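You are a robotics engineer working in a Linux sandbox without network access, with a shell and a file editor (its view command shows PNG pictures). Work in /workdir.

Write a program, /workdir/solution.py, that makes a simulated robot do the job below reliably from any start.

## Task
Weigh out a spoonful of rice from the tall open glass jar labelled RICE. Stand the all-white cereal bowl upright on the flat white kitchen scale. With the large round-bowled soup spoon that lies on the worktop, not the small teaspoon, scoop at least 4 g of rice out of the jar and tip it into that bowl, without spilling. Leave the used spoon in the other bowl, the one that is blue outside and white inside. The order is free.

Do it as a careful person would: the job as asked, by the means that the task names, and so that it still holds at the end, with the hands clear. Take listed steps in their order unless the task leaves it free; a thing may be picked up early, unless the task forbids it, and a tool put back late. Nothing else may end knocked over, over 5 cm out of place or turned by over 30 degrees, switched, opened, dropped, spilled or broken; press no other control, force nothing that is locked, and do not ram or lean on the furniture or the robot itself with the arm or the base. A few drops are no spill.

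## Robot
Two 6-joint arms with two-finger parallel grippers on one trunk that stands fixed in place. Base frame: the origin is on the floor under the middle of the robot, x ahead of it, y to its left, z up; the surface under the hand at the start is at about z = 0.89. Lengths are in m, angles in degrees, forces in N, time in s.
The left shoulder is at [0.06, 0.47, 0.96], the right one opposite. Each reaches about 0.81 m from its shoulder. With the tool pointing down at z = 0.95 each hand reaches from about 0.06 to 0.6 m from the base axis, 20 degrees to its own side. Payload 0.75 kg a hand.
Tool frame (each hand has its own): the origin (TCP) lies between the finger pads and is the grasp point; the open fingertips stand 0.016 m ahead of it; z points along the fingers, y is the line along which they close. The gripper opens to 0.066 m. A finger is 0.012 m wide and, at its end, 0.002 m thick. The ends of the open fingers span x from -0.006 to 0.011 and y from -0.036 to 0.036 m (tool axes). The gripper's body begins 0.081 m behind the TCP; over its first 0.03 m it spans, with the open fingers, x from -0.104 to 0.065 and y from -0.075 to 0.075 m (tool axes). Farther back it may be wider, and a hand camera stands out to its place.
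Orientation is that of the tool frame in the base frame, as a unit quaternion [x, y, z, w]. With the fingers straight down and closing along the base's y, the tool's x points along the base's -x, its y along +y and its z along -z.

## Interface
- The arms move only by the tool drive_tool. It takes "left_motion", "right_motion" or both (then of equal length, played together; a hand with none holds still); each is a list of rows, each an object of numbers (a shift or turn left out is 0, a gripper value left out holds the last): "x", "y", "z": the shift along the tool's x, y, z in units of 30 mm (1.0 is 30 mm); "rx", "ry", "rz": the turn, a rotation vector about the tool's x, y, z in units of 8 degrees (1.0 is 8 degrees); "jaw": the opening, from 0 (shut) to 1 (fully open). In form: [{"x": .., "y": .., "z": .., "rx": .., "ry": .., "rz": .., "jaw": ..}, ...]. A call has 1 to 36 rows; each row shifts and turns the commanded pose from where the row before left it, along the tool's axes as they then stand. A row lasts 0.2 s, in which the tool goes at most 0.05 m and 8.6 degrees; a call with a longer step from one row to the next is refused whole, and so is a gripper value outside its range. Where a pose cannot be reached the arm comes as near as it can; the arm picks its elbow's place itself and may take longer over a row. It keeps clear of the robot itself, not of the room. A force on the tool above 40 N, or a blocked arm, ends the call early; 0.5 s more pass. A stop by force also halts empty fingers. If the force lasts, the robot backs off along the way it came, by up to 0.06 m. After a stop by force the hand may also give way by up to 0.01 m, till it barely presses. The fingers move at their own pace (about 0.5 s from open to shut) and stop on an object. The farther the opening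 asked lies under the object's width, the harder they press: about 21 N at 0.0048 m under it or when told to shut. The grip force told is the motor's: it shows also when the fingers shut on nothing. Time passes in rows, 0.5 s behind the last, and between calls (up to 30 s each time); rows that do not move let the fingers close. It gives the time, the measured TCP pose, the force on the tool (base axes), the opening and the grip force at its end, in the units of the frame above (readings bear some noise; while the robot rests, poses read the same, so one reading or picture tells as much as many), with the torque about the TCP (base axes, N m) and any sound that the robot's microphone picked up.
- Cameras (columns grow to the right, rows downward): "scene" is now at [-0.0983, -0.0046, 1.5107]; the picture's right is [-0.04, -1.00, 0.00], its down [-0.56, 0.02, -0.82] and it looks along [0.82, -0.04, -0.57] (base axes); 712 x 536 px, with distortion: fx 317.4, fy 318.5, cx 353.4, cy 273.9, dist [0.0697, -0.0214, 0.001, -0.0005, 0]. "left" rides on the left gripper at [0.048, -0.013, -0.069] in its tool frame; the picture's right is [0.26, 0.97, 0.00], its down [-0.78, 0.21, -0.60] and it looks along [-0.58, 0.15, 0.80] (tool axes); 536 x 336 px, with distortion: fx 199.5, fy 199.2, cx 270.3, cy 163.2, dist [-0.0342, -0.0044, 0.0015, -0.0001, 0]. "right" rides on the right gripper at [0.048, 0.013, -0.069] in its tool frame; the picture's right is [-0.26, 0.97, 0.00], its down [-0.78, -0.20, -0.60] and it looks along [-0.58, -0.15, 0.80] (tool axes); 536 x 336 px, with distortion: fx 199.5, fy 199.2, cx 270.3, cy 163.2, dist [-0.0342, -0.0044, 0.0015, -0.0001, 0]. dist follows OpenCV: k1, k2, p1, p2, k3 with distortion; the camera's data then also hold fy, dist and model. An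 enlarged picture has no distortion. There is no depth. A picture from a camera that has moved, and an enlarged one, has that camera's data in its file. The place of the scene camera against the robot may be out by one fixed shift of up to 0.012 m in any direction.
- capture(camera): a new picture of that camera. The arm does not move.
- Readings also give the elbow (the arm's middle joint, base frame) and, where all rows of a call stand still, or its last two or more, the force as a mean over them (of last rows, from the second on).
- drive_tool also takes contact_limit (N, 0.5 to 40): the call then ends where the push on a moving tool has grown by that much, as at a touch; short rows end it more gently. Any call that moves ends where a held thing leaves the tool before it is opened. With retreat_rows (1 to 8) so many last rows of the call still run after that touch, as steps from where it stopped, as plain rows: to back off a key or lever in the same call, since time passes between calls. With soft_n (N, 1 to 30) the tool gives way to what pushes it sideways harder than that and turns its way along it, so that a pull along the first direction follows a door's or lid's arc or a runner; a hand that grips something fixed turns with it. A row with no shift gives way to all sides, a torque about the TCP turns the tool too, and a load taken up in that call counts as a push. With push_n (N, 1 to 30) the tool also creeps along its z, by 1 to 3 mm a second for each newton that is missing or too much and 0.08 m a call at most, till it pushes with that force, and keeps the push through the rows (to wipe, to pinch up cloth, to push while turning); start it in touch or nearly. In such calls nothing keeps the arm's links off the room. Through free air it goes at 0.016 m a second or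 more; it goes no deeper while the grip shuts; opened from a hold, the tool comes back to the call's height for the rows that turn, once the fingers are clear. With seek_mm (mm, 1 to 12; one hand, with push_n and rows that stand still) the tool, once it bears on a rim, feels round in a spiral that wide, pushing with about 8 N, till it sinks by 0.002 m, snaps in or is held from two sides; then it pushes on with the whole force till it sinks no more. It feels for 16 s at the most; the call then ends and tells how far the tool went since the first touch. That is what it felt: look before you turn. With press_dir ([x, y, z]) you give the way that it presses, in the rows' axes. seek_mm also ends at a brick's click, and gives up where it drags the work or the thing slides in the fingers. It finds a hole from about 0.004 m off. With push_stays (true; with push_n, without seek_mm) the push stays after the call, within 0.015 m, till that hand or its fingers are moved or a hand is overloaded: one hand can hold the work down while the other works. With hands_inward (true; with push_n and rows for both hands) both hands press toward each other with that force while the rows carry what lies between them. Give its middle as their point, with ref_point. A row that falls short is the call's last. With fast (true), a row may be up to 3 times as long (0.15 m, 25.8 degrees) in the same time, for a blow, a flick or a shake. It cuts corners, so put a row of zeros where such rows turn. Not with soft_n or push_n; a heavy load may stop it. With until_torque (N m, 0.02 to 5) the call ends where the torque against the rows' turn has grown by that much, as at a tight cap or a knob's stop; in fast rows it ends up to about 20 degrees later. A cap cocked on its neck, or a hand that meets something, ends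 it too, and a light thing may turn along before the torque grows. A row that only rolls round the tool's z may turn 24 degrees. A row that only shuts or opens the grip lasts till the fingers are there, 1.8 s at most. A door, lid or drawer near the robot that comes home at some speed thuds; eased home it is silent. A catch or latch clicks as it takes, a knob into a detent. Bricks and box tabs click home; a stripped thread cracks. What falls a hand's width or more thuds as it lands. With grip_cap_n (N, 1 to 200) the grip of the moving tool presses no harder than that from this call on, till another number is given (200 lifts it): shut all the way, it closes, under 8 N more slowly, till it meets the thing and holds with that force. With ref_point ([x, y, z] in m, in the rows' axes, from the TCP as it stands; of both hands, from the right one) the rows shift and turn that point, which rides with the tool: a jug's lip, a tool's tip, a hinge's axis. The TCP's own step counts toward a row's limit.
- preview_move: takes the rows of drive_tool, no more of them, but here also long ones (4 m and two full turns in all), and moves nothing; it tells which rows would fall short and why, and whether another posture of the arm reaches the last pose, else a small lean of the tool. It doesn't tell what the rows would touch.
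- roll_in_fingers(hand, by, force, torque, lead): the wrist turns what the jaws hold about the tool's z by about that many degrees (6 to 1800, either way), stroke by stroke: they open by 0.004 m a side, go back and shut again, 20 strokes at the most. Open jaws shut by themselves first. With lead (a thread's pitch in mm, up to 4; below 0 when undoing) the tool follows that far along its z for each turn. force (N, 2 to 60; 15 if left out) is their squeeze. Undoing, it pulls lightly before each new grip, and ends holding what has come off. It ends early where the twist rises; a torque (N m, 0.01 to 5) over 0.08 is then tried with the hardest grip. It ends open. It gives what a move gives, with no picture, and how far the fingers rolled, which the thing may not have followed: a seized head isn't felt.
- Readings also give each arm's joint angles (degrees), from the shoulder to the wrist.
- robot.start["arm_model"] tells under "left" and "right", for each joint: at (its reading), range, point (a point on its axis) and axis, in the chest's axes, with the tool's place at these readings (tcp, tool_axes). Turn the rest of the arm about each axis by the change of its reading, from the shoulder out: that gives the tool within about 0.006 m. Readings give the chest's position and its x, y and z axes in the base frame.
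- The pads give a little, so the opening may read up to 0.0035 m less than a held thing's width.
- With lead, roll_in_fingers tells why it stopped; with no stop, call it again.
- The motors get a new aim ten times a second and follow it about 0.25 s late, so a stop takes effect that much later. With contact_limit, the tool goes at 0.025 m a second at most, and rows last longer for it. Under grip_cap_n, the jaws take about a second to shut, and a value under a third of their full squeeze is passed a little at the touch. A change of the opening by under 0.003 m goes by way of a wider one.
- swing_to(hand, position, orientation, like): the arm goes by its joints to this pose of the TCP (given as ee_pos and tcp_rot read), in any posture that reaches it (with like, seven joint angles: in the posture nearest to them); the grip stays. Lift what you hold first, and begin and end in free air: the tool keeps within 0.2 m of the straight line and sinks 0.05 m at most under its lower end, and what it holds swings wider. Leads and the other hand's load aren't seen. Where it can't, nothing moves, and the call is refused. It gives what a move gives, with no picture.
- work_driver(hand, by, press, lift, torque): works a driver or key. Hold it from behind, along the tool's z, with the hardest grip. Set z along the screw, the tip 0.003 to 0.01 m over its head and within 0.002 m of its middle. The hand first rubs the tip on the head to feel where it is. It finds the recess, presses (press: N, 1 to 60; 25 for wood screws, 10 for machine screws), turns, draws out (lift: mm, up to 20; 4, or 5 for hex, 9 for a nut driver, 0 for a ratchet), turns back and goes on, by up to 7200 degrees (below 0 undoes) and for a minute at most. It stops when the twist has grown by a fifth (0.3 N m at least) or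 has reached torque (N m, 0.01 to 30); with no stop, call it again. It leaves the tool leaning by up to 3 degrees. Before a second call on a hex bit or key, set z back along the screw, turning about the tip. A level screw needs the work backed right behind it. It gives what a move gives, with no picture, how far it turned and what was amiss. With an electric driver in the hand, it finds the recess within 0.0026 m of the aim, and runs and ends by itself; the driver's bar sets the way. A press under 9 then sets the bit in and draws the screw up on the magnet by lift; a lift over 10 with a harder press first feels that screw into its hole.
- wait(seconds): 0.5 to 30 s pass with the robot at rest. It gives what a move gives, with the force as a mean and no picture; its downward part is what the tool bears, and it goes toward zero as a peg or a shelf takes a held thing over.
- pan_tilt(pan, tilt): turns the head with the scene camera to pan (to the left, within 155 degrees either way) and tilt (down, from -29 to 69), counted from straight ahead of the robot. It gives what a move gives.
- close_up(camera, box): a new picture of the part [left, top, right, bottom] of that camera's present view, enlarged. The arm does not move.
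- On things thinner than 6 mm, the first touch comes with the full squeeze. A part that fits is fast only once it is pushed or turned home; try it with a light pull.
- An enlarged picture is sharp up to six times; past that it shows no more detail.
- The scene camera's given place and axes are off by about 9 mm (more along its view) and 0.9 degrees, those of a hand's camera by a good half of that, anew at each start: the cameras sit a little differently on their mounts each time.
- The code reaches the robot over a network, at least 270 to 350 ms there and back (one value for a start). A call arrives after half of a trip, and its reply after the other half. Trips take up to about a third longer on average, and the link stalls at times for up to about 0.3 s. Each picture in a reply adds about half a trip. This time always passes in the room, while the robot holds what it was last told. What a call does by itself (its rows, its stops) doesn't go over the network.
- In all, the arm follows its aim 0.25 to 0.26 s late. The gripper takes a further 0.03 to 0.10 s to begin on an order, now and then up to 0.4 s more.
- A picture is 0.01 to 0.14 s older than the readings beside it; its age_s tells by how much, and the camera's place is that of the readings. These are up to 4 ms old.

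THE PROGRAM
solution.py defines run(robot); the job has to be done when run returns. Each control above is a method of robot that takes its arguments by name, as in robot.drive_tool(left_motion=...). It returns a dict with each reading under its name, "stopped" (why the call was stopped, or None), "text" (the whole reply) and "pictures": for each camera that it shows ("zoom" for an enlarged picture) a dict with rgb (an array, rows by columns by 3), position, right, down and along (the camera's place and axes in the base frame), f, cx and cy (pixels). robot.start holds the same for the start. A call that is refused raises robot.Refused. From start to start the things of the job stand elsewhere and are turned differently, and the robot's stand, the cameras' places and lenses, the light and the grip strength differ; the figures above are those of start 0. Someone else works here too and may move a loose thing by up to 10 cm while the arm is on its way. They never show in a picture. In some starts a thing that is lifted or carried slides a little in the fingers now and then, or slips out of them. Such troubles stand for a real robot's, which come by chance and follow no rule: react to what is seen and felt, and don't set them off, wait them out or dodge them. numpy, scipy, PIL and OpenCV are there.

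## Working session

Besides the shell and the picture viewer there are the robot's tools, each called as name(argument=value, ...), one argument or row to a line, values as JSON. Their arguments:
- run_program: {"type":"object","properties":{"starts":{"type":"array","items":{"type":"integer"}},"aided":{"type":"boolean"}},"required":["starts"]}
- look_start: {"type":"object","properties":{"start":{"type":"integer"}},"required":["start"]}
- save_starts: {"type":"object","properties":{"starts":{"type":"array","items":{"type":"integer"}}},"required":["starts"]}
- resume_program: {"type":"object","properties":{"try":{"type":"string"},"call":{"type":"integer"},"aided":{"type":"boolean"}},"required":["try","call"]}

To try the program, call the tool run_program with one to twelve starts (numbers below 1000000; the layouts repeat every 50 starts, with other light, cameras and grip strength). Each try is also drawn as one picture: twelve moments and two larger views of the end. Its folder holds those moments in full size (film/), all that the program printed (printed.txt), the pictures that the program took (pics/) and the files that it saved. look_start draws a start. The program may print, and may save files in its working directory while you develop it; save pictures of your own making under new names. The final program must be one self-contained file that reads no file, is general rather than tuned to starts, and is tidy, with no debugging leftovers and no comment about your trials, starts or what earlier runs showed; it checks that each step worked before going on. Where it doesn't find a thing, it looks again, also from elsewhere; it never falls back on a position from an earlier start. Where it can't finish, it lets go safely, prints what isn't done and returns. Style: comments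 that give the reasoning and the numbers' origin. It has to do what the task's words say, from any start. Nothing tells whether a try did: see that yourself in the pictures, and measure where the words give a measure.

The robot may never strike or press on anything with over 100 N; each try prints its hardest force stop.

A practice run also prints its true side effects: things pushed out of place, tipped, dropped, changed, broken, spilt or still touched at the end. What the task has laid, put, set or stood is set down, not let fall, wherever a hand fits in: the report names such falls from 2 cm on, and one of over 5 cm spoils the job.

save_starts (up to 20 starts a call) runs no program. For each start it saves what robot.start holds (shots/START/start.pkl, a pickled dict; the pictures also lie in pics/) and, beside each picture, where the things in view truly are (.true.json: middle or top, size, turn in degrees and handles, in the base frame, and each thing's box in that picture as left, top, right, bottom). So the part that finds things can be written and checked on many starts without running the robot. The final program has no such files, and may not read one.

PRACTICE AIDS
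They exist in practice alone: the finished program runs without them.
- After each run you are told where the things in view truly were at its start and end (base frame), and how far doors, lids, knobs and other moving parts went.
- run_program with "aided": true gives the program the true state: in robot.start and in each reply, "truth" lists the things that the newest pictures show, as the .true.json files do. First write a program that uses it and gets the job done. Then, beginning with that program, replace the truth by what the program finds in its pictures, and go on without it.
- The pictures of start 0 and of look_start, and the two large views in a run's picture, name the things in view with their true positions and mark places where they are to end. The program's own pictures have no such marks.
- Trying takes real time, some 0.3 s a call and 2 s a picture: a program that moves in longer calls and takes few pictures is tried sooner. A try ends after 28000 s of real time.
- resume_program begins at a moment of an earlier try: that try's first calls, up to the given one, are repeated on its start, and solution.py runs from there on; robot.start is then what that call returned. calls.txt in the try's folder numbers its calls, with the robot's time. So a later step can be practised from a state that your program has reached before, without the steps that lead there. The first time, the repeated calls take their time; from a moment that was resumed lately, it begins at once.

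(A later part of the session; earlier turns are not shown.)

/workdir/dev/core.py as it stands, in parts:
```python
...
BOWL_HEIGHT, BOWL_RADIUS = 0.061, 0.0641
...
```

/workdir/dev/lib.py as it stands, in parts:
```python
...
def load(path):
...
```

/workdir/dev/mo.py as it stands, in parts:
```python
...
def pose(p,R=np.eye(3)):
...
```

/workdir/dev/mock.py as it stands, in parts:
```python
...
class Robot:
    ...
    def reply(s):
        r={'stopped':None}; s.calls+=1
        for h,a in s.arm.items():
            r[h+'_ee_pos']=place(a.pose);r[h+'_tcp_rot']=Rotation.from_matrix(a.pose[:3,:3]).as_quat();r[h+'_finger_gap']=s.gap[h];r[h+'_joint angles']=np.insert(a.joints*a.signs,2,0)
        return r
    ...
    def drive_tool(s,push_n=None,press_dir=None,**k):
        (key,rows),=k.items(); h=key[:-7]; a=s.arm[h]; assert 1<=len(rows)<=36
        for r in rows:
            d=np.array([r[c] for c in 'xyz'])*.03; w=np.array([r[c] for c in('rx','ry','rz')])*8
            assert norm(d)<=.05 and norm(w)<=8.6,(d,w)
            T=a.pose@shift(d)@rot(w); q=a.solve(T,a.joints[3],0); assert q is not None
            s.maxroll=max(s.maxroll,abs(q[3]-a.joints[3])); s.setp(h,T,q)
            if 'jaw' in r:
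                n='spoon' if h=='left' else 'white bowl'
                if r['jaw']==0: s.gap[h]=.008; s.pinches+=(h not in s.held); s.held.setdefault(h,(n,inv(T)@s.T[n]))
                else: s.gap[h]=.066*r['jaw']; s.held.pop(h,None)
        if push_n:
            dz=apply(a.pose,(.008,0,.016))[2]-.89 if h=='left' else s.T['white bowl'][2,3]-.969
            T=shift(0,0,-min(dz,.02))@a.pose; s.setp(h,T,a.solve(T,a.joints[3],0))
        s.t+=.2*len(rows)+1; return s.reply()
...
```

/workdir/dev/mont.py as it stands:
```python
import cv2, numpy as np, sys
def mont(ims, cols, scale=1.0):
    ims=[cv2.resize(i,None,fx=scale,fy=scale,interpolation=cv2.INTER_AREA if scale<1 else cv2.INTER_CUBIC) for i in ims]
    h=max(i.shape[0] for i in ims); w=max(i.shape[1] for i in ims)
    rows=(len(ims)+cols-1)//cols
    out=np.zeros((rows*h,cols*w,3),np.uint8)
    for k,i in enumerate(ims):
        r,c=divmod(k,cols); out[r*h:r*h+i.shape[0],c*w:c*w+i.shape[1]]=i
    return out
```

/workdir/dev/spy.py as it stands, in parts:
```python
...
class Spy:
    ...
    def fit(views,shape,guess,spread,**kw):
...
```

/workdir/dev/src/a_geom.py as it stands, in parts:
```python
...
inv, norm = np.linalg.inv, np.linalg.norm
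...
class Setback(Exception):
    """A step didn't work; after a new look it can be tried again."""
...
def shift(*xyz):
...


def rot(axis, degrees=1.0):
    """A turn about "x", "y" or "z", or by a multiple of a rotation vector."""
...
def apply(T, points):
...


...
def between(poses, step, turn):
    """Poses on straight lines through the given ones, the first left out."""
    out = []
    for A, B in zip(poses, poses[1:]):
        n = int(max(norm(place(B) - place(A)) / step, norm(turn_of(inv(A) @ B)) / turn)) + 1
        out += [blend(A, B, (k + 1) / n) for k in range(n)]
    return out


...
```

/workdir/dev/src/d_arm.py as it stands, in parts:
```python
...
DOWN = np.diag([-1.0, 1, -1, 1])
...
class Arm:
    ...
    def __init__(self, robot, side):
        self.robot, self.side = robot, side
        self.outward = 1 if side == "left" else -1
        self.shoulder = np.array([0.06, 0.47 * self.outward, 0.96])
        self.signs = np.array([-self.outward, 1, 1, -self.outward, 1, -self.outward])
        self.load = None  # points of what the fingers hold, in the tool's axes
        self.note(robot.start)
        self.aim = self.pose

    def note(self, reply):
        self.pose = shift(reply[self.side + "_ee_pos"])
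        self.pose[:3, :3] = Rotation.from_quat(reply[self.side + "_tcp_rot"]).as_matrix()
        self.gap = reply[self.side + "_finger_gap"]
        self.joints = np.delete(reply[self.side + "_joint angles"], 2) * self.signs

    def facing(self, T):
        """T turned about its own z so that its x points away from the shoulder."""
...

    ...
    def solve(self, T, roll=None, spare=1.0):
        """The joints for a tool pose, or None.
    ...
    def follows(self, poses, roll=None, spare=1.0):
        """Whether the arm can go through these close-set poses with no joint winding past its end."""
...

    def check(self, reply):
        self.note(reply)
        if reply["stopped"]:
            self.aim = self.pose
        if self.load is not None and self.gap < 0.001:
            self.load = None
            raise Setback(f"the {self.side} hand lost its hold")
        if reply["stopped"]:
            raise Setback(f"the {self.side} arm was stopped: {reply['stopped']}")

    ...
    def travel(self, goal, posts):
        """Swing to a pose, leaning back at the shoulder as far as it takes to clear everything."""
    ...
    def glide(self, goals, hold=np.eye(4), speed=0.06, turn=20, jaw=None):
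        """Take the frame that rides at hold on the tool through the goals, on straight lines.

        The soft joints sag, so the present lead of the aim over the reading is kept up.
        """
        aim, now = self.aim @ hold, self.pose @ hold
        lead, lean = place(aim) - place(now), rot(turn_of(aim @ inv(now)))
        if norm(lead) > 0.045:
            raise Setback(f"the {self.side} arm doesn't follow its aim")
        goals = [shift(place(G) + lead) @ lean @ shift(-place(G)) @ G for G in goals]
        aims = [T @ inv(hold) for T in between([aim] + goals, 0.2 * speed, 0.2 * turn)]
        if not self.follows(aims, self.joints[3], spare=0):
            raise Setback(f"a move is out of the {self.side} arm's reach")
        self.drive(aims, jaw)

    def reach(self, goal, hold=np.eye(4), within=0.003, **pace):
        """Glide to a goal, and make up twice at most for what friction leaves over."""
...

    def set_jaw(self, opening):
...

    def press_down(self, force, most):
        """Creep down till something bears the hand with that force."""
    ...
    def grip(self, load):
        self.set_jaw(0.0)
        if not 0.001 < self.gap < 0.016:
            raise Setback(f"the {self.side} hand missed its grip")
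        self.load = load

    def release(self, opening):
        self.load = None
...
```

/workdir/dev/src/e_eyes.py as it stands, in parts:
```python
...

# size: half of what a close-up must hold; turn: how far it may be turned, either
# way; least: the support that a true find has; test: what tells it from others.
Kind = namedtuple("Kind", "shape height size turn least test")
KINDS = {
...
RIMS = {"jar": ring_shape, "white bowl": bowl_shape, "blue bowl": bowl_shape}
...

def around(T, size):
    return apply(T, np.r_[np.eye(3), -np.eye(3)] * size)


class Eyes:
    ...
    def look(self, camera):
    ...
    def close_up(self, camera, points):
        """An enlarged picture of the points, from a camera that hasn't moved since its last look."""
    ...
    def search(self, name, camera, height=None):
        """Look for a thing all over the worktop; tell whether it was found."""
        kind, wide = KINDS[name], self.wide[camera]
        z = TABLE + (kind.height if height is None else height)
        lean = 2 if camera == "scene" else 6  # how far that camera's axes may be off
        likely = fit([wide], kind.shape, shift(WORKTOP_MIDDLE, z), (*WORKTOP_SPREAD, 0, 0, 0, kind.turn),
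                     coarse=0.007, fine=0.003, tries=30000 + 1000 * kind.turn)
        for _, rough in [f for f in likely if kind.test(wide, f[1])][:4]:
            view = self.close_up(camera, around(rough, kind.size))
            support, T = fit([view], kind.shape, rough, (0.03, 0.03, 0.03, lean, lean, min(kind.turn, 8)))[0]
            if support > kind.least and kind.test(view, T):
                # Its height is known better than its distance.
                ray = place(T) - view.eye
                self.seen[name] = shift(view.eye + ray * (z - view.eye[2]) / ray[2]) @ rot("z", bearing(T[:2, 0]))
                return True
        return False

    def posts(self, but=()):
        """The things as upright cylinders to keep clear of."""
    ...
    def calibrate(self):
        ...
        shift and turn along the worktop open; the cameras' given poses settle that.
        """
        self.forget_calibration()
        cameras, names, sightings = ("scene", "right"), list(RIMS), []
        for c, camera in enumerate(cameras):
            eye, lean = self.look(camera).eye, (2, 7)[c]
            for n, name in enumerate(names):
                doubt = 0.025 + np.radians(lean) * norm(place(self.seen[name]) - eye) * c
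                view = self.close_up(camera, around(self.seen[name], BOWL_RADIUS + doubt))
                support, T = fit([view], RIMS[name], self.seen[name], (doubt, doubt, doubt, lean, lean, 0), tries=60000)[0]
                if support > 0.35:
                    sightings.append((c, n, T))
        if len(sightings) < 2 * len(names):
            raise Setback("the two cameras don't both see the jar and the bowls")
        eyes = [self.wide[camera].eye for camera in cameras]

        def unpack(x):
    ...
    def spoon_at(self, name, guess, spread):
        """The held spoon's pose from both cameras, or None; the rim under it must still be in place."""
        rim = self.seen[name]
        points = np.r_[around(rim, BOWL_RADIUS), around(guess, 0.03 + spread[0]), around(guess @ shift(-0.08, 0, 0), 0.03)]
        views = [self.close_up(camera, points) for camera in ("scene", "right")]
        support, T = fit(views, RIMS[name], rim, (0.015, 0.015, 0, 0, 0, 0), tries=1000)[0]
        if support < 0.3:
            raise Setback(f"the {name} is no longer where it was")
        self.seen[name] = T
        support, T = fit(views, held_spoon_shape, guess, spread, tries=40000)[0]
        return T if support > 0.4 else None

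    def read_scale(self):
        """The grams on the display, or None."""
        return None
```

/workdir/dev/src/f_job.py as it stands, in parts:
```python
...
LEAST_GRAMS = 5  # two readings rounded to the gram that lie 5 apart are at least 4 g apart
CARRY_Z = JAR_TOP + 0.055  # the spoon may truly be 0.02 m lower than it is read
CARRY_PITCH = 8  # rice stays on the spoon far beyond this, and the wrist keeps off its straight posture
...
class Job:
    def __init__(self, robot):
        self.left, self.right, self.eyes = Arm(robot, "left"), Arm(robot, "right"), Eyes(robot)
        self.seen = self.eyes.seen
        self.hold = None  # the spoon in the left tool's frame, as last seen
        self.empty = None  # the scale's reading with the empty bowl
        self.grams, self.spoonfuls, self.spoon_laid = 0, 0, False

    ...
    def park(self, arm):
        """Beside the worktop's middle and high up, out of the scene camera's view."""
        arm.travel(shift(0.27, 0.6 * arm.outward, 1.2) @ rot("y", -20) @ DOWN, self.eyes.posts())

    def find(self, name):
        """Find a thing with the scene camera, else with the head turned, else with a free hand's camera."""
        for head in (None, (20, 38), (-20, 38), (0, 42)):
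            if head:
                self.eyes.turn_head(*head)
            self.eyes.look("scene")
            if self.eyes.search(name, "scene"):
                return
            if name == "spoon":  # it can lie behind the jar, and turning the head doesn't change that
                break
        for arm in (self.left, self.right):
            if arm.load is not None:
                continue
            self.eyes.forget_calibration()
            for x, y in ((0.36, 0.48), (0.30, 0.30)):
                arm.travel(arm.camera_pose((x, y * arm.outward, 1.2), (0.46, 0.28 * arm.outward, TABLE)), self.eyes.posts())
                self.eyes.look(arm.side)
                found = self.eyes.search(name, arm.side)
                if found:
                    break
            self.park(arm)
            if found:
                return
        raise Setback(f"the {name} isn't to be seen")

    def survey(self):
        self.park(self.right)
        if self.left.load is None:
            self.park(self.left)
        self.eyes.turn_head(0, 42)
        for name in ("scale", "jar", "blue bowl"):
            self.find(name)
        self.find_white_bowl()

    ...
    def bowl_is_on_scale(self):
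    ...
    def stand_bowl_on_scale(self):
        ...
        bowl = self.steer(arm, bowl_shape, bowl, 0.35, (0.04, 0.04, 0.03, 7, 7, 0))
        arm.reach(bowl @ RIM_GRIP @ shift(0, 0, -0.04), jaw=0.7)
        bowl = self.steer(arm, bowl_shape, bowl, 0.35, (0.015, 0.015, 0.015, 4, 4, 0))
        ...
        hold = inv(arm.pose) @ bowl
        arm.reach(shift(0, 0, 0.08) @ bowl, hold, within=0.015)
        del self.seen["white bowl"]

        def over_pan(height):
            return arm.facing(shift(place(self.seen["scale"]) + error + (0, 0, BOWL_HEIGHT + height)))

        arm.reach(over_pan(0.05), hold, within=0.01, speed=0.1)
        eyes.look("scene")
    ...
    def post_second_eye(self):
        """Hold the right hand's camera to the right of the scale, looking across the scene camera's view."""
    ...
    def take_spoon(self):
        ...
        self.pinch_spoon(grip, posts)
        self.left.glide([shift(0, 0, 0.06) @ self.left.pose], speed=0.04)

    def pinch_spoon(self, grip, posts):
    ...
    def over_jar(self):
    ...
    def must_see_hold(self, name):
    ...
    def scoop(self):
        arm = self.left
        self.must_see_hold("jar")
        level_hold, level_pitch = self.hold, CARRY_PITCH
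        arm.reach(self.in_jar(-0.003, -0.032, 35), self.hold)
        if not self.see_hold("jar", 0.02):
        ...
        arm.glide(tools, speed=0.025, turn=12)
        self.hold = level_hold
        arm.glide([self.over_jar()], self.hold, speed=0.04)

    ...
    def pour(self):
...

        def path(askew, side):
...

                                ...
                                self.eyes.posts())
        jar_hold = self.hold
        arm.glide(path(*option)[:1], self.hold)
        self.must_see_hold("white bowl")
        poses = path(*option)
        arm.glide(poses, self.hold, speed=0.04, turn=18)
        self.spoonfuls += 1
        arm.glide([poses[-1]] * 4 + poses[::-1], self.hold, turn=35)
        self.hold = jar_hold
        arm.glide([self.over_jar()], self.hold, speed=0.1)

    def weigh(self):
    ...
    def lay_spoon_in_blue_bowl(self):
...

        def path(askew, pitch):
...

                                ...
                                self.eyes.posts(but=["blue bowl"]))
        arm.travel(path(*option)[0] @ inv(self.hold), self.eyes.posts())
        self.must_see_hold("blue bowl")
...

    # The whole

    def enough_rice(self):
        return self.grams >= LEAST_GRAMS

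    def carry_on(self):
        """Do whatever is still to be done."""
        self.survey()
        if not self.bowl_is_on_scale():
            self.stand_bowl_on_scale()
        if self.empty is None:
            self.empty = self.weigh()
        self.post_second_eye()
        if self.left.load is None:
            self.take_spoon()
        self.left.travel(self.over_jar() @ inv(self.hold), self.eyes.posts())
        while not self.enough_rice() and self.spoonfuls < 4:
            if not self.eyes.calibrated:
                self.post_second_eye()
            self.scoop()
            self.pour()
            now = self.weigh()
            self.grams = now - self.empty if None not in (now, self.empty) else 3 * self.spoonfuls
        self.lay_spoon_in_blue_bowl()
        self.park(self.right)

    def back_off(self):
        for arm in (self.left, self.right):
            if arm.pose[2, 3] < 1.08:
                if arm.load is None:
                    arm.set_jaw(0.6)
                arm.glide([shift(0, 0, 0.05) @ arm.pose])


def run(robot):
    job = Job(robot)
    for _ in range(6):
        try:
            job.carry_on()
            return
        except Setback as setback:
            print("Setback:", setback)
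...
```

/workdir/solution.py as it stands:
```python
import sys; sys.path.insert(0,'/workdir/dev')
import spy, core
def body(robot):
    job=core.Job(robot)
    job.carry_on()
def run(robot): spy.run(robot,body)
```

```bash
cd /workdir; head -32 runs/016_start4/printed.txt | cut -c1-260; python3 dev/fv.py 16 "range(1,11)" 5 380
```

```text
  [1] t=3 park/travel/swing right [ 273.1 -602.2 1196. ] q[-42. -25.  90.  13. 101. -38.] F[ 7.7 -6.7 11.9] gap 66.2  
  [2] t=6 park/travel/swing left [ 273.4  603.  1195. ] q[-42. -25.  90.  13. 101. -38.] F[ 9.1  5.6 12.8] gap 65.9  
F1 find/search scale_shape ['scene'] sup 0.70 0.46 0.34 0.33 at [423.9 -33.6 908. ] moved [-56.1 -33.6   0. ] err [ -4.1 -13.6   0. ] rot [ 0.  0. -0.] 1.4s
F2 find/search scale_shape ['scene'] sup 0.92 0.92 0.91 0.89 at [410.6 -33.4 923.6] moved [-13.3   0.3  15.6] err [-17.4 -13.4  15.6] rot [-1.   0.6 -0.3] 0.9s
F3 find/search jar_shape ['scene'] sup 0.78 0.45 0.43 0.40 at [ 342.8  185.5 1032.5] moved [-137.2  185.5    0. ] err [-3.2 -6.5  0. ] rot [0. 0.] 1.0s
F4 find/search jar_shape ['scene'] sup 0.79 0.73 0.73 0.73 at [ 321.7  176.6 1054.7] moved [-21.1  -8.8  22.2] err [-24.3 -15.4  22.2] rot [1.2 2. ] 1.2s
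F5 find/search bowl_shape ['scene'] sup 0.89 0.84 0.38 0.36 at [ 533.4 -309.6  951. ] moved [  53.4 -309.6    0. ] err [  4.4 -22.6   0. ] rot [0. 0.] 0.9s
F6 find/search bowl_shape ['scene'] sup 0.81 0.80 0.80 0.80 at [586.8 207.3 960.3] moved [-13.5  -5.8   9.3] err [-16.2 -13.7   9.3] rot [0.8 0.7] 0.6s
F7 find_white_bowl/find/search bowl_shape ['scene'] sup 0.90 0.84 0.39 0.37 at [ 534.1 -309.5  951. ] moved [  54.1 -309.5    0. ] err [  5.1 -22.5   0. ] rot [0. 0.] 0.8s
F8 find_white_bowl/find/search bowl_shape ['scene'] sup 0.89 0.89 0.89 0.89 at [ 508.1 -298.5  973.2] moved [-26.1  11.   22.2] err [-20.9 -11.5  22.2] rot [1.3 0.1] 0.6s
  [12] t=24 set_jaw/drive right [ 271.8 -601.7 1195.1] q[-42. -25.  90.  13. 101. -38.] F[ 4.3 -2.5  2.4] gap 66.2  
  [13] t=26 travel/swing right [ 449.5 -340.6 1028. ] q[ 18.  -1. 100.   0.  64. -90.] F[ 2.8 -0.3  7. ] gap 66.2  
F9 steer bowl_shape ['right'] sup 0.70 0.70 0.67 0.49 at [ 524.1 -280.3  945.8] moved [-10.   30.8  -5.2] err [-4.9  6.7 -5.2] rot [-0.2  0.1] 0.9s
  [15] t=30 reach/glide/drive right [ 454.2 -303.8  975.5] q[ 24.   4. 104.  -2.  55. -84.] F[ 2.8 -0.6  7.2] gap 46.1  
F10 steer bowl_shape ['right'] sup 0.68 0.68 at [ 524.8 -282.1  946.6] moved [ 0.7 -1.9  0.8] err [-4.2  4.9 -4.4] rot [-1.2  1.2] 0.7s
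  [17] t=33 reach/glide/drive right [ 468.  -301.2  937.9] q[ 24.   8. 105.  -4.  48. -83.] F[2.6 1.6 6.6] gap 46.1  
  [18] t=35 grip/set_jaw/drive right [ 467.8 -302.1  936.4] q[ 24.   9. 106.  -5.  48. -83.] F[ 1.5 -0.6  6.5] gap 10.2  
  [19] t=37 reach/glide/drive right [ 466.1 -302.1  994.2] q[ 24.   6.  96.  -4.  62. -84.] F[ -1.5   0.  -10.1] gap 22.5  
  [20] t=39 reach/glide/drive right [ 467.8 -301.  1018.5] q[ 24.   4.  95.  -4.  62. -84.] F[ 1.5  1.4 -7.4] gap 0.0  
Traceback (most recent call last):
  File "solution.py", line 6, in run
    def run(robot): spy.run(robot,body)
                    ~~~~~~~^^^^^^^^^^^^
  File "/workdir/dev/spy.py", line 61, in run
    try: (body or core.run)(spy)
         ~~~~~~~~~~~~~~~~~~^^^^^
  File "solution.py", line 5, in body
    job.carry_on()
```

View /workdir/runs/016_start4/film.png

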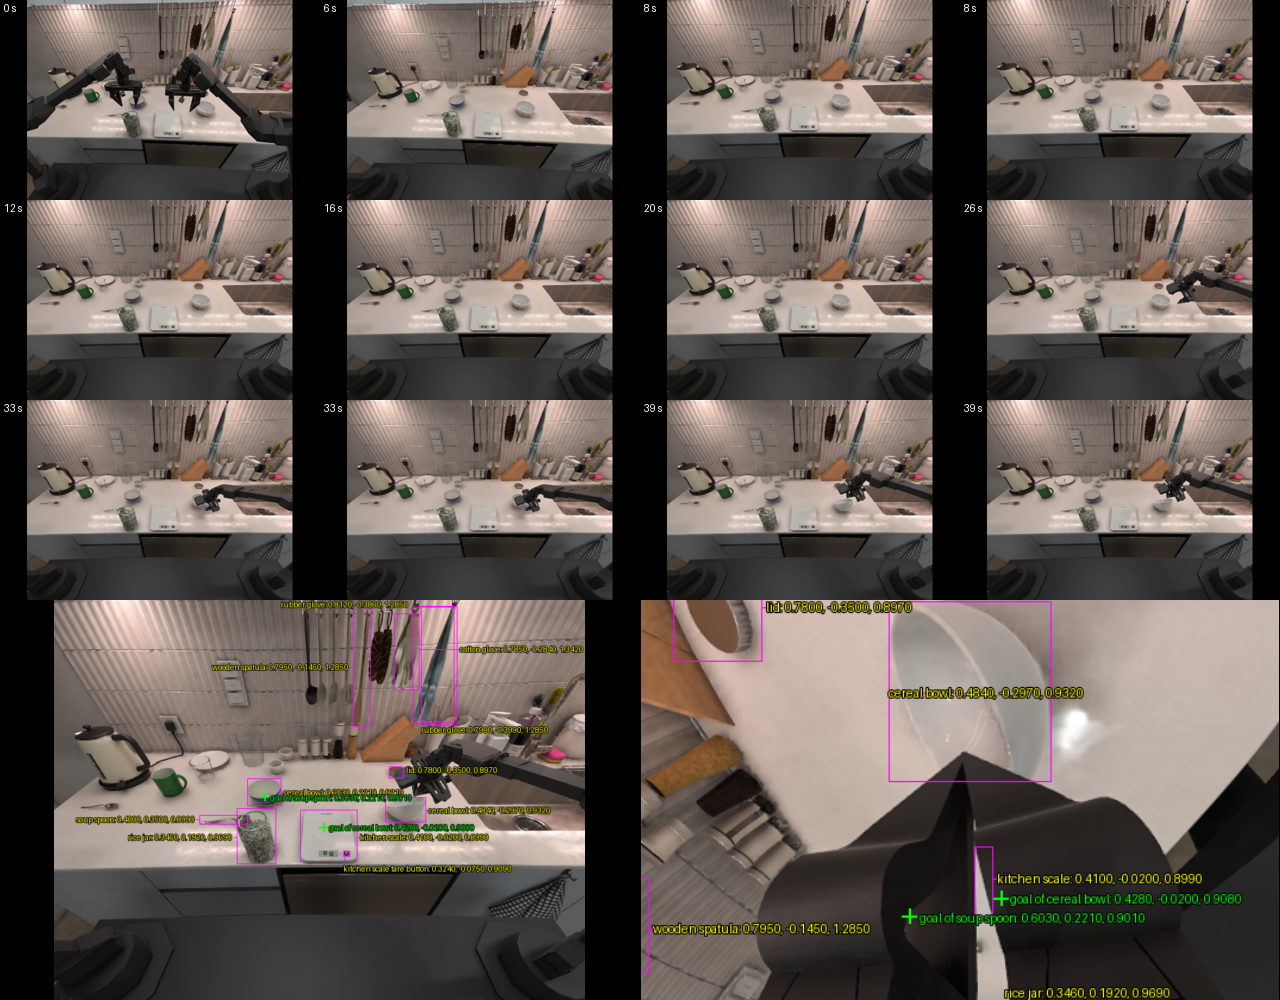

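```bash
cd /workdir; cat runs/008_start4/solution.py | sed -n 1,60p; head -c 2500 runs/008_start4/printed.txt; cat runs/008_start4/calls.txt | cut -c1-200 | head -30
```

```text
import sys; sys.path.insert(0,'/workdir/dev')
from mo import *
def run(robot):
    b=Bot(robot)
    try: go(b)
    finally: b.dump()
def azi(v): return np.degrees(np.arctan2(v[1],v[0]))
def go(b):
    b.swing('left',pose([.25,.55,1.2],DOWN))
    b.call('pan_tilt',pan=5,tilt=45); b.cap('scene')
    sp=b.truth('soup spoon'); jar=np.array(b.truth('rice jar')['centre']); jar[2]=1.048
    W=np.array([t['centre'] for t in b.r['truth'] if t['name']=='cereal bowl' and t['centre'][1]<-0.1][0]); W[2]=0.952
    pan=np.array(b.truth('kitchen scale pan')['top'])
    sh=np.array([.06,-.47,0])
    Gb=pose([-0.060,0,-0.008],rot('y',-18)@rot('z',90)@DOWN)
    A=pose(W,rot('z',azi(W-sh))); B=pose(pan+[0,0,0.062],rot('z',azi(pan-sh)))
    print(ik('right',A@Gb),ik('right',B@Gb))
    b.swing('right',A@Gb@pose([0,0,-0.1])); b.cap('right')
    b.goto('right',A@Gb@pose([0,0,-0.04]),jaw=0.7,n=1); b.cap('right')
    b.goto('right',A@Gb,v=0.05,n=1); b.cap('right')
    r=b.jaw('right',0); print(r['right_finger_gap'],r['right_finger_force'],r['right_ft_force']); b.cap('right'); b.zoom('scene',W,0.1)
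    b.move('right',pose([0,0,0.07])@b.aim['right'],v=0.06); b.zoom('scene',W+[0,0,.05],0.1); print(b.r['truth'][0], b.at('right')[:3,3])
    b.goto('right',pose([0,0,0.03])@B@Gb,n=1); b.zoom('scene',pan+[0,0,.05],0.12); print(b.r['truth'][0])
    r=b.move('right',pose([0,0,-0.045])@b.aim['right'],v=0.012,contact_limit=5); print(b.at('right')[:3,3]-(B@Gb)[:3,3],b.r['truth'][0])
    b.aim['right']=b.at('right')
    b.jaw('right',0.5); b.move('right',b.aim['right']@pose([0,0,-0.08]),v=0.06)
    b.swing('right',look_pose('right',jar+[0.0,-0.33,0.17],jar)); b.jaw('right',1,n=1); b.cap('right'); b.zoom('scene',pan,0.12)
    yaw=sp['yaw']; c=np.array(sp['centre']); c[2]=0.89
    S=pose(c,rot('z',yaw))          # spoon frame on the table
    tau=42
    Rg=rot('y',-tau)@DOWN
    G=pose(np.array([-0.035,0,0.001])-Rg@np.array([0.008,0,0.016]),Rg)
    print('ik',ik('left',S@G))
    b.swing('left',pose([0,0,0.16])@S@G)
    b.goto('left',pose([0,0,0.02])@S@G,jaw=0.5); b.cap('left')
    r=b.move('left',pose([0,0,-0.035])@b.aim['left'],v=0.012,contact_limit=6)
    print('rel',(b.at('left')[:3,3]-(S@G)[:3,3]))
    b.aim['left']=b.at('left')
    b.cap('left'); b.zoom('scene',c,0.15)
    r=b.jaw('left',0); print(r['left_finger_gap'],r['left_finger_force'],r['left_ee_pos'],r['left_ft_force'])
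    print(b.truth('soup spoon'))
    H=inv(b.at('left'))@S@pose([0.065,0,0.015])   # spoon bowl in tool
    b.move('left',pose([0,0,0.03])@b.aim['left'],v=0.05); print(b.truth('soup spoon'))
    b.move('left',pose([0,0,0.2])@b.aim['left'])
    az=azi(jar-[.06,.47,0])
    b.swing('left',pose(jar+[0,0,0.09],rot('z',0))@inv(H))
    for az,pit in ((0,0),(0,40),(az,0),(az,20),(az,40)):
        B=pose(jar+[0,0,0.04],rot('z',az)@rot('y',pit))
        b.goto('left',B@inv(H),ref=H,n=1)
        b.zoom('scene',jar+[0,0,.04],0.1,'hold');b.zoom('right',jar+[0,0,.04],0.12)
        t=b.truth('soup spoon'); M=b.at('left')@H
        print(az,pit,'err',M[:3,3]-B[:3,3],'aim-at',(b.aim['left']@H)[:3,3]-M[:3,3],t['centre'],t['handles'],t['yaw'],t['tilt'],t['foot_top_z'],'pred',(M@[-0.065,0,-0.006,1])[:3],b.last['left_joint angles'])
    pickle.dump(dict(aim=b.aim,H=H,jar=jar,pan=pan,views={k:{a:(x if a!='rgb' else x) for a,x in v.items()} for k,v in b.views.items()}),open('state.pkl','wb'))
[ 21.3153   8.5519   0.     103.677    0.      49.7712 -90.    ] [ 50.7245  21.6673   0.      80.7294   0.      59.6033 -90.    ]
0.0096 26.8 [-5.1, -2.8, 1.3]
{'name': 'cereal bowl', 'centre': [0.529, -0.291, 0.968], 'size': [0.13, 0.128, 0.062], 'yaw': 89.0, 'tilt': 2, 'foot_top_z': [0.935, 1.001]} [ 0.4695 -0.3103  0.9889]
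{'name': 'cereal bowl', 'centre': [0.433, -0.017, 0.976], 'size': [0.13, 0.128, 0.062], 'yaw': 118.0, 'tilt': 2, 'foot_top_z': [0.942, 1.01]}
STOP stopped in row 4 (right hand): the force on the tool changed by as much as was asked; the commanded pose now lies on the row's line, as far along as the tool got
[0.0007 0.0007 0.0282] {'name': 'cereal bowl', 'centre': [0.433, -0.017, 0.974], 'size': [0.13, 0.128, 0.062], 'yaw': 118.0, 'tilt': 2, 'foot_top_z': [0.94, 1.008]}
ik [  -7.271    22.1387    0.       99.7237   44.4816   71.3149 -117.2066]
STOP stopped in row 15 (left hand): the force on the tool changed by as much as was asked; the commanded pose now lies on the row's line, as far along as the tool got
rel [-0.0027  0.0003 -0.0062]
0.009 27.1 [0.4761, 0.3905, 0.902] [-3.6, -2.4, -0.1]
{'name': 'soup spoon', 'centre': [0.485, 0.35, 0.899], 'size': [0.177, 0.045, 0.018], 'yaw': -89.0, 'tilt': 3, 'foot_top_z': [0.889, 0.91], 'handles': [[0.484, 0.375, 0.899]]}
{'name': 'soup spoon', 'centre': [0.481, 0.35, 0.916], 'size': [0.177, 0.045, 0.018], 'yaw': -90.0, 'tilt': 1, 'foot_top_z': [0.906, 0.927], 'handles': [[0.481, 0.374, 0.916]]}
STOP stopped in row 9 (left hand): the held thing left the tool; the commanded pose is now the measured one
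0 0 err [-0.001   0.0014  0.0008] aim-at [0.0002 0.0017 0.0093] [0.48, 0.369, 0.899] [[0.48, 0.394, 0.899]] -89.0 17 [0.883, 0.916] pred [0.28   0.1933 1.0828] [80.5, -14.4, 0.0, 110.2, -42.0, 78.5, 88.0]
0 40 err [ 0.0005  0.0003 -0.0001] aim-at [ 0.0001 -0.0019  0.0062] [0.48, 0.369, 0.899] [[0.48, 0.394, 0.899]] -89.0 17 [0.883, 0.916] pred [0.293  0.1926 1.1254] [54.4, -0.7, 0.0, 72.7, -0.7, 106.3, 55.1]
-44.18734840574626 0 err [-0.0004 -0.0003  0.0011] aim-at [-0.0006  0.001   0.0069] [0.48, 0.369, 0.899] [[0.48, 0.394, 0.899]] -89.0 17 [0.883, 0.916] pred [0.299  0.2369 1.0828] [44.7, -38.6, 0.0, 128.2, 0.8, 48.3, 1.1]
-44.18734840574626 20 err [-0.0001  0.0013  0.0003] aim-at [ 0.001  -0.0039  0.0065] [0.48, 0.369, 0.899] [[0.48, 0.394, 0.899]] -89.0 17 [0.883, 0.916] pred [0.3006 0.2373 1.105 ] [44.2, -24.9, 0.0, 105.3, 1.0, 77.7, 1.0]
-44.18734840574626 40 err [ 0.0001 -0.0023  0.0019] ai1 2.4 s swing_to
2 3.9 s pan_tilt
3 4.3 s capture
4 7.5 s swing_to
5 7.9 s capture
6 9.3 s drive_tool
7 10.6 s drive_tool
8 11.0 s capture
9 12.9 s drive_tool
10 14.1 s drive_tool
11 14.4 s capture
12 16.3 s drive_tool
13 16.7 s capture
14 17.2 s close_up
15 19.5 s drive_tool
16 19.9 s close_up
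17 23.4 s drive_tool
18 24.9 s drive_tool
19 25.2 s close_up
20 27.2 s drive_tool
21 28.9 s drive_tool
22 31.2 s drive_tool
23 32.8 s swing_to
24 34.0 s drive_tool
25 34.5 s capture
26 35.0 s close_up
27 37.3 s swing_to
28 39.4 s drive_tool
29 40.5 s drive_tool
30 41.7 s drive_tool
```

View /workdir/out/a.png

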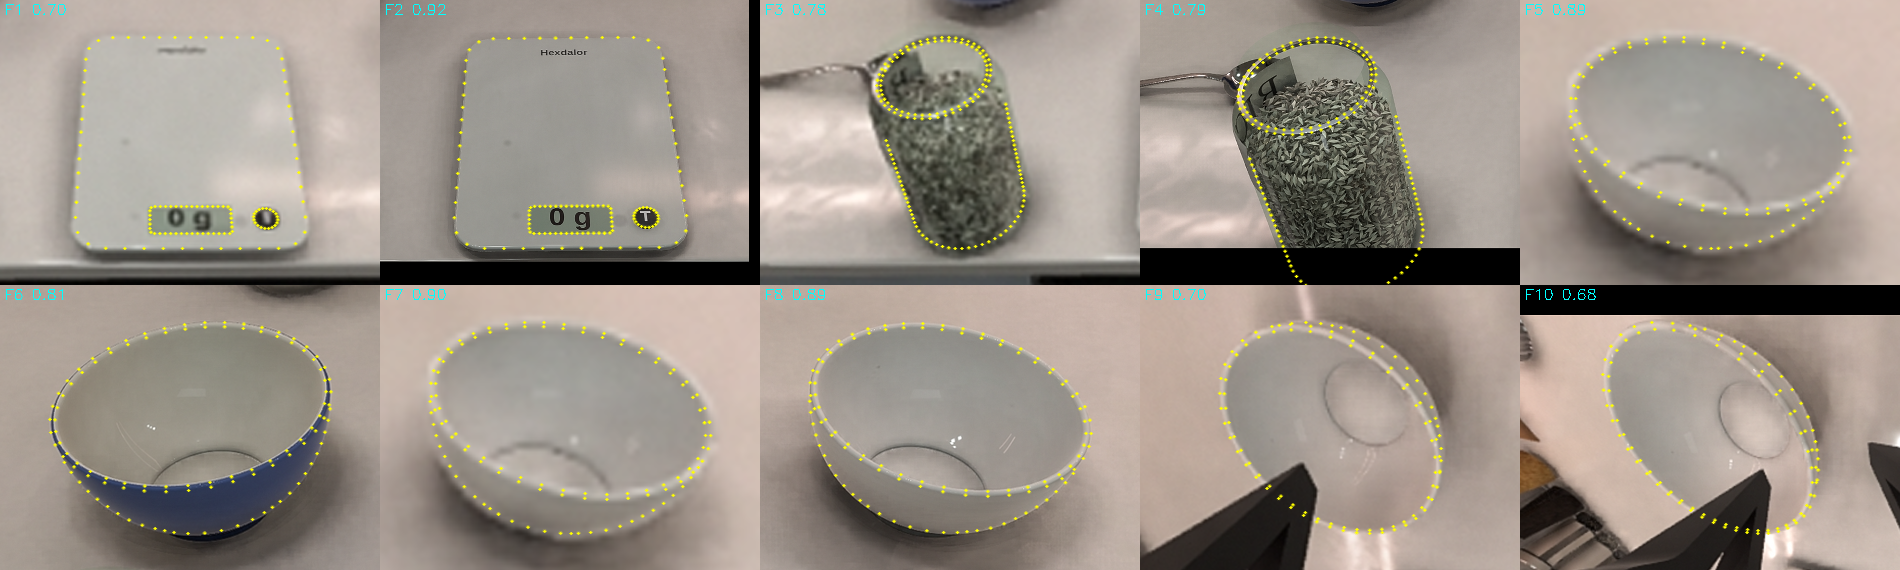

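```bash
cd /workdir; python3 - <<'EOF'
import pickle
L=pickle.load(open('runs/016_start4/log.pkl','rb'))
for l in L[16:]:
    r=l['r']; print(l['n'],r['text'][:1500] if l['n']>=19 else '', r['right_finger_force'], r['right_ft_torque'],[t for t in r['truth'] if t['name']=='cereal bowl' and t['centre'][1]<0]); print(l['kw'])
EOF
ls runs/016_start4/film
```

```text
17  0.1 [-0.08, 0.32, -0.03] [{'name': 'cereal bowl', 'centre': [0.529, -0.287, 0.921], 'size': [0.13, 0.128, 0.062], 'yaw': 93.0, 'tilt': 0, 'foot_top_z': [0.89, 0.952]}]
{'right_motion': [{'x': 0.016157276890652977, 'y': -0.0031095925693243784, 'z': 0.3323934576684488, 'rx': 0.021000828989083734, 'ry': 0.03868127589832782, 'rz': 0.0023368899370856235}, {'x': 0.014360939341107049, 'y': -0.0021397693149238783, 'z': 0.3324835675214281, 'rx': 0.021000828989083606, 'ry': 0.03868127589832791, 'rz': 0.0023368899370859605}, {'x': 0.01256446557879043, 'y': -0.001169114075908843, 'z': 0.3325611300802482, 'rx': 0.021000828989083724, 'ry': 0.038681275898327865, 'rz': 0.002336889937085569}, {'x': 0.010767923644300348, 'y': -0.00019766361538294439, 'z': 0.3326261424072663, 'rx': 0.021000828989083772, 'ry': 0.038681275898327955, 'rz': 0.0023368899370859236}]}
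18  26.9 [-0.03, 0.31, -0.06] [{'name': 'cereal bowl', 'centre': [0.529, -0.286, 0.922], 'size': [0.13, 0.128, 0.062], 'yaw': 94.0, 'tilt': 1, 'foot_top_z': [0.889, 0.954]}]
{'right_motion': [{'x': 0.0, 'y': 3.700743415417189e-15, 'z': 3.700743415417189e-15, 'rx': -4.886045559973002e-16, 'ry': 1.5516618396989908e-18, 'rz': 2.1380501027830744e-16, 'jaw': 0.0}, {'x': 0.0, 'y': 3.700743415417189e-15, 'z': 3.700743415417189e-15, 'rx': -4.886045559973002e-16, 'ry': 1.5516618396989908e-18, 'rz': 2.1380501027830744e-16, 'jaw': 0.0}, {'x': 0.0, 'y': 3.700743415417189e-15, 'z': 3.700743415417189e-15, 'rx': -4.886045559973002e-16, 'ry': 1.5516618396989908e-18, 'rz': 2.1380501027830744e-16, 'jaw': 0.0}, {'x': 0.0, 'y': 3.700743415417189e-15, 'z': 3.700743415417189e-15, 'rx': -4.886045559973002e-16, 'ry': 1.5516618396989908e-18, 'rz': 2.1380501027830744e-16, 'jaw': 0.0}]}
19 t: 37.3
left_ee_pos: [0.272, 0.6023, 1.1949]
left_tcp_rot: [-0.002, 0.986, -0.006, 0.166]
left_ft_force: [2.5, 3.4, 1.2]
left_ft_torque: [-0.01, 0.06, 0.04]
left_finger_gap: 0.0659
left_finger_force: 0.1
left_joint angles: [-42.6, -25.0, 0.0, 90.0, 13.5, 100.8, -38.1]
left_elbow: [0.007, 0.4208, 1.2578]
right_ee_pos: [0.4661, -0.3021, 0.9942]
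right_tcp_rot: [0.805, -0.576, 0.094, -0.103]
right_ft_force: [-1.5, 0.0, -10.1]
right_ft_torque: [0.08, -0.25, 0.03]
right_finger_gap: 0.0225
right_finger_force: 0.1
right_joint angles: [24.0, 6.3, 0.0, 96.3, -3.8, 61.7, -83.5]
right_elbow: [0.1428, -0.4328, 1.2532]
right joints allow a turn about the tool's z of: [250.0, -90.0]
chest position: [-0.0, 0.0, 0.9601]
chest axes: [[1.0, 0.0, 0.0], [0.0, 1.0, 0.0], [0.0, 0.0, 1.0]]
head pan, tilt: [0.0, 42.0] 0.1 [0.08, -0.25, 0.03] [{'name': 'cereal bowl', 'centre': [0.497, -0.294, 0.933], 'size': [0.13, 0.128, 0.062], 'yaw': 97.0, 'tilt': 46, 'foot_top_z': [0.858, 1.008]}]
{'right_motion': [{'x': 0.010768160857297742, 'y': -0.12423318371350689, 'z': -0.3599651084889244, 'rx': -3.4800101887533274e-16, 'ry': 1.0499430328443408e-18, 'rz': 2.5877083487559876e-17}, {'x': 0.010768160857297742, 'y': -0.1242331837135106, 'z': -0.3599651084889207, 'rx': -2.765299756711536e-16, 'ry': 1.2565584309483945e-16, 'rz': 2.4767338316165957e-16}, {'x': 0.010768160857295891, 'y': -0.1242331837135106, 'z': -0.3599651084889244, 'rx': -2.765299756711536e-16, 'ry': 1.1391626158589043e-16, 'rz': 2.517250135889621e-16}, {'x': 0.010768160857303293, 'y': -0.12423318371351799, 'z': -0.3599651084889281, 'rx': -2.765299756711536e-16, 'ry': 2.0156901387267635e-16, 'rz': 4.545613116077344e-16}, {'x': 0.010768160857303293, 'y': -0.1242331837135143, 'z': -0.3599651084889244, 'rx': -2.765299756711536e-16, 'ry': 6.832685598113029e-17, 'rz': -2.8354226096660784e-17}, {'x': 0.010768160857303293, 'y': -0.1242331837135143, 'z': -0.3599651084889318, 'rx': -2.765299756711536e-16, 'ry': 5.65872744721813e-17, 'rz': -2.4302595669358228e-17}, {'x': 0.010768160857301442, 'y': -0.1242331837135143, 'z': -0.3599651084889244, 'rx': -2.765299756711536e-16, 'ry': 5.65872744721813e-17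, 'rz': -2.4302595669358228e-17}]}
20 t: 39.0
left_ee_pos: [0.2719, 0.6023, 1.1949]
left_tcp_rot: [-0.002, 0.986, -0.006, 0.166]
left_ft_force: [2.6, 1.5, 1.5]
left_ft_torque: [0.02, 0.05, 0.02]
left_finger_gap: 0.0659
left_finger_force: 0.1
left_joint angles: [-42.6, -25.0, 0.0, 90.0, 13.5, 100.8, -38.1]
left_elbow: [0.007, 0.4208, 1.2578]
right_ee_pos: [0.4678, -0.301, 1.0185]
right_tcp_rot: [0.804, -0.572, 0.106, -0.124]
right_ft_force: [1.5, 1.4, -7.4]
right_ft_torque: [0.0, -0.02, -0.03]
right_finger_gap: 0.0
right_finger_force: 0.0
right_joint angles: [23.9, 4.2, 0.0, 94.8, -3.6, 62.5, -84.2]
right_elbow: [0.1353, -0.4348, 1.2567]
right joints allow a turn about the tool's z of: [260.0, -90.0]
chest position: [-0.0, 0.0, 0.9601]
chest axes: [[1.0, 0.0, 0.0], [0.0, 1.0, 0.0], [0.0, 0.0, 1.0]]
head pan, tilt: [0.0, 42.0] 0.0 [0.0, -0.02, -0.03] [{'name': 'cereal bowl', 'centre': [0.494, -0.297, 0.934], 'size': [0.13, 0.128, 0.062], 'yaw': 96.0, 'tilt': 46, 'foot_top_z': [0.856, 1.012]}]
{'right_motion': [{'x': 0.009663145311357887, 'y': -0.07387205745469731, 'z': -0.1701468252453727, 'rx': 0.08914303423018084, 'ry': -0.00627702246578826, 'rz': -0.0022499829386504015}, {'x': 0.009517243148138288, 'y': -0.07629372816723898, 'z': -0.1691713867654025, 'rx': 0.08914303423018143, 'ry': -0.0062770224657882874, 'rz': -0.002249982938649987}, {'x': 0.009372968003249865, 'y': -0.07870311539398915, 'z': -0.16816575533014078, 'rx': 0.08914303423018144, 'ry': -0.006277022465788195, 'rz': -0.002249982938650055}, {'x': 0.0092303423526785, 'y': -0.08109984378724677, 'z': -0.16713008760243694, 'rx': 0.08914303423018156, 'ry': -0.006277022465788236, 'rz': -0.002249982938650134}]}
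00_0s.png
01_6s.png
02_8s.png
03_8s.png
04_12s.png
05_16s.png
06_20s.png
07_26s.png
08_33s.png
09_33s.png
10_39s.png
11_39s.png
```

```bash
cd /workdir/dev; python3 - <<'EOF'
import PIL; from PIL import ImageFont, features; print(PIL.__version__, features.check('freetype2')); f=ImageFont.load_default(40); print(type(f))
EOF
python3 - <<'EOF'
import re
def sub(fn,a,b,n=1):
    s=open(fn).read(); assert s.count(a)>=1,(fn,a); open(fn,'w').write(s.replace(a,b) if n==0 else s.replace(a,b,n))
A,D,E,J='src/a_geom.py','src/d_arm.py','src/e_eyes.py','src/f_job.py'
sub(A,'''    """Poses on straight lines through the given ones, the first left out."""
    out = []''','''    """Close-set poses on straight lines through the given ones."""
    out = poses[:1]''')
sub(D,'''        aims = [T @ inv(hold) for T in between([aim] + goals, 0.2 * speed, 0.2 * turn)]
        if not self.follows(aims, self.joints[3], spare=0):''','''        aims = [T @ inv(hold) for T in between([aim] + goals, 0.2 * speed, 0.2 * turn)[1:]]
        if any(self.solve(T, spare=0) is None for T in aims):''')
sub(D,'''        if self.load is not None and self.gap < 0.001:
            self.load = None
            raise Setback(f"the {self.side} hand lost its hold")
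''','''        if self.load is not None and not self.holds():
            self.note(self.robot.wait(seconds=1.0))  # fingers that gave way for a moment shut again
            if not self.holds():
                raise Setback(f"the {self.side} hand lost its hold")
''')
sub(D,'''    def check(self, reply):''','''    def holds(self):
        return self.squeeze > 5 and self.gap > 0.001 and abs(self.gap - self.held_gap) < 0.004

    def check(self, reply):''')
sub(D,'''        self.gap = reply[self.side + "_finger_gap"]''','''        self.gap, self.squeeze = reply[self.side + "_finger_gap"], reply[self.side + "_finger_force"]''')
sub(D,'''        self.load = None  # points of what the fingers hold, in the tool's axes
''','''        self.load = None  # points of what the fingers hold, in the tool's axes
        self.held_gap = 0.0
''')
sub(D,'''        self.load = load

''','''        self.load, self.held_gap = load, self.gap

''')
# close-ups round a shape's own outline
sub(E,'''# size: half of what a close-up must hold; turn: how far it may be turned, either
# way; least: the support that a true find has; test: what tells it from others.
Kind = namedtuple("Kind", "shape height size turn least test")''','''# turn: how far it may be turned, either way; least: the support that a true find
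# has; test: what tells it from other things of its shape.
Kind = namedtuple("Kind", "shape height turn least test")''')
s=open(E).read()
s=re.sub(r'(Kind\(\w+, [\w\[\]]+), 0\.\d+,',r'\1,',s); open(E,'w').write(s)
sub(E,'''def around(T, size):
    return apply(T, np.r_[np.eye(3), -np.eye(3)] * size)
''','''def around(shape, T, margin):
    """Points that enclose a thing's outline with a margin."""
    outline = apply(T, shape(apply(inv(T), (0, 0, 1.5)))[:, :3])
    return np.vstack([outline + margin * side for side in np.r_[np.eye(3), -np.eye(3)]])
''')
sub(E,'around(rough, kind.size)','around(kind.shape, rough, 0.025)')
sub(E,'around(self.seen[name], BOWL_RADIUS + doubt)','around(RIMS[name], self.seen[name], doubt)')
sub(E,'np.r_[around(rim, BOWL_RADIUS), around(guess, 0.03 + spread[0]), around(guess @ shift(-0.08, 0, 0), 0.03)]','np.r_[around(RIMS[name], rim, 0.015), around(held_spoon_shape, guess, spread[0])]')
sub(E,'''        """The grams on the display, or None."""
        return None''','''        """The grams on the display, or None."""
        self.look("scene")
        view = self.close_up("scene", around(display_shape, self.seen["scale"], 0.02))
        support, T = fit([view], display_shape, self.seen["scale"], (0.03, 0.03, 0.02, 0, 0, 4))[0]
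        return None''')
EOF
python3 - <<'EOF'
s=open('/workdir/dev/src/f_job.py').read()
i=s.index('    # The whole')
s=s[:i]+'''    # The whole

    def carry_on(self):
        """Look round, then do whatever is still to be done."""
        self.survey()
        if not self.bowl_is_on_scale():
            self.stand_bowl_on_scale()
        if not self.spoonfuls:
            self.empty = self.weigh()
        if self.left.load is None:
            self.take_spoon()
        self.post_second_eye()
        while self.grams < LEAST_GRAMS and self.spoonfuls < MOST_SPOONFULS:
            if not self.laden:
                self.scoop()
            self.pour()
            now = self.weigh()
            self.grams = now - self.empty if None not in (now, self.empty) else 5 * self.spoonfuls
        self.lay_spoon_in_blue_bowl()
        self.park(self.right)

    def back_off(self, arm):
        """After a setback: set down what is badly held, and rise clear of everything."""
        if arm.load is not None and (arm is self.right or not arm.holds()):
            arm.load = None
            if arm.gap > 0.001 and arm.squeeze > 5:
                arm.press_down(2, 0.25)
        if arm.pose[2, 3] < CARRY_Z:
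            if arm.load is None:
                arm.set_jaw(0.6)
            arm.glide([shift(0, 0, 0.06) @ arm.pose])


def run(robot):
    job = Job(robot)
    for _ in range(6):
        try:
            job.carry_on()
            return
        except Setback as setback:
            print("Setback:", setback)
            for arm in (job.left, job.right):
                job.back_off(arm)
'''
def sub(a,b):
    global s
    assert s.count(a)==1,a; s=s.replace(a,b)
sub('CARRY_Z = JAR','MOST_SPOONFULS = 5\nCARRY_Z = JAR')
sub('''        self.grams, self.spoonfuls, self.spoon_laid = 0, 0, False''','''        self.grams, self.spoonfuls, self.laden, self.spoon_laid = 0, 0, False, False''')
sub('''        arm.travel(shift(0.27, 0.6 * arm.outward, 1.2) @ rot("y", -20) @ DOWN, self.eyes.posts())
''','''        if arm.load is None:
            arm.travel(shift(0.27, 0.6 * arm.outward, 1.2) @ rot("y", -20) @ DOWN, self.eyes.posts())
        else:
            self.carry(arm.facing(shift(0.42, 0.55, 1.15)) @ rot("y", CARRY_PITCH))

    def carry(self, goal):
        """Take the spoon somewhere; with rice on it, it goes straight and keeps level."""
        if self.laden:
            self.left.glide([goal], self.hold)
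        else:
            self.left.travel(goal @ inv(self.hold), self.eyes.posts())
''')
sub('''        if self.left.load is None:
            self.park(self.left)
        self.eyes.turn_head''','''        self.park(self.left)
        self.eyes.turn_head''')
sub('''        self.left.glide([shift(0, 0, 0.06) @ self.left.pose], speed=0.04)
''','''        self.laden = False
        self.left.glide([shift(0, 0, 0.06) @ self.left.pose], speed=0.04)
        self.park(self.left)
''')
sub('''        arm = self.left
        self.must_see_hold("jar")
''','''        arm = self.left
        self.carry(self.over_jar())
        self.must_see_hold("jar")
''')
sub('''        self.hold = level_hold
''','''        self.hold, self.laden = level_hold, True
''')
sub('''        jar_hold = self.hold
        arm.glide(path(*option)[:1], self.hold)
''','''        self.carry(path(*option)[0])
''')
sub('''        self.spoonfuls += 1
''','''        self.spoonfuls, self.laden = self.spoonfuls + 1, False
''')
sub('''        self.hold = jar_hold
        arm.glide([self.over_jar()], self.hold, speed=0.1)
''','''        self.park(arm)
''')
sub('''arm.travel(path(*option)[0] @ inv(self.hold), self.eyes.posts())''','''self.carry(path(*option)[0])''')
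# the bowl is carried low
sub('''        arm.reach(shift(0, 0, 0.08) @ bowl, hold, within=0.015)
        del self.seen["white bowl"]
''','''        del self.seen["white bowl"]
        arm.reach(shift(0, 0, 0.05) @ bowl, hold, within=0.01, speed=0.04)
''')
s=s.replace('over_pan(0.05)','over_pan(0.035)')
open('/workdir/dev/src/f_job.py','w').write(s)
EOF
sed -i "s/r\[h+'_finger_gap'\]=s.gap\[h\];/r[h+'_finger_gap']=s.gap[h];r[h+'_finger_force']=25;/" mock.py
sed -i "s/T=a.pose@shift(d)@rot(w); q=a.solve(T,a.joints\[3\],0); assert q is not None/T=a.pose@shift(d)@rot(w); q=a.solve(T,a.joints[3],0); q=a.solve(T,None,0) if q is None else q; assert q is not None/" mock.py
sh build.sh; python3 mock.py | awk '$2!="ok" || $0~/roll.row [0-9][0-9]/'
cat > ../solution.py <<'EOF'
import sys; sys.path.insert(0,'/workdir/dev')
import spy
def run(robot): spy.run(robot)
EOF
```

```text
12.3.0 True
<class 'PIL.ImageFont.FreeTypeFont'>
5 ok pinches 1 [57, 57, (30, 1), (-20, 29)] t 120 calls 46 minc 0.05 roll/row 178 cpu 0.7
17 ok pinches 1 [57, 57, (30, 1), (0, 29)] t 118 calls 46 minc 0.041 roll/row 74 cpu 0.8
27 ok pinches 1 [57, 57, (30, 1), (0, 29)] t 120 calls 46 minc 0.059 roll/row 12 cpu 0.7
```

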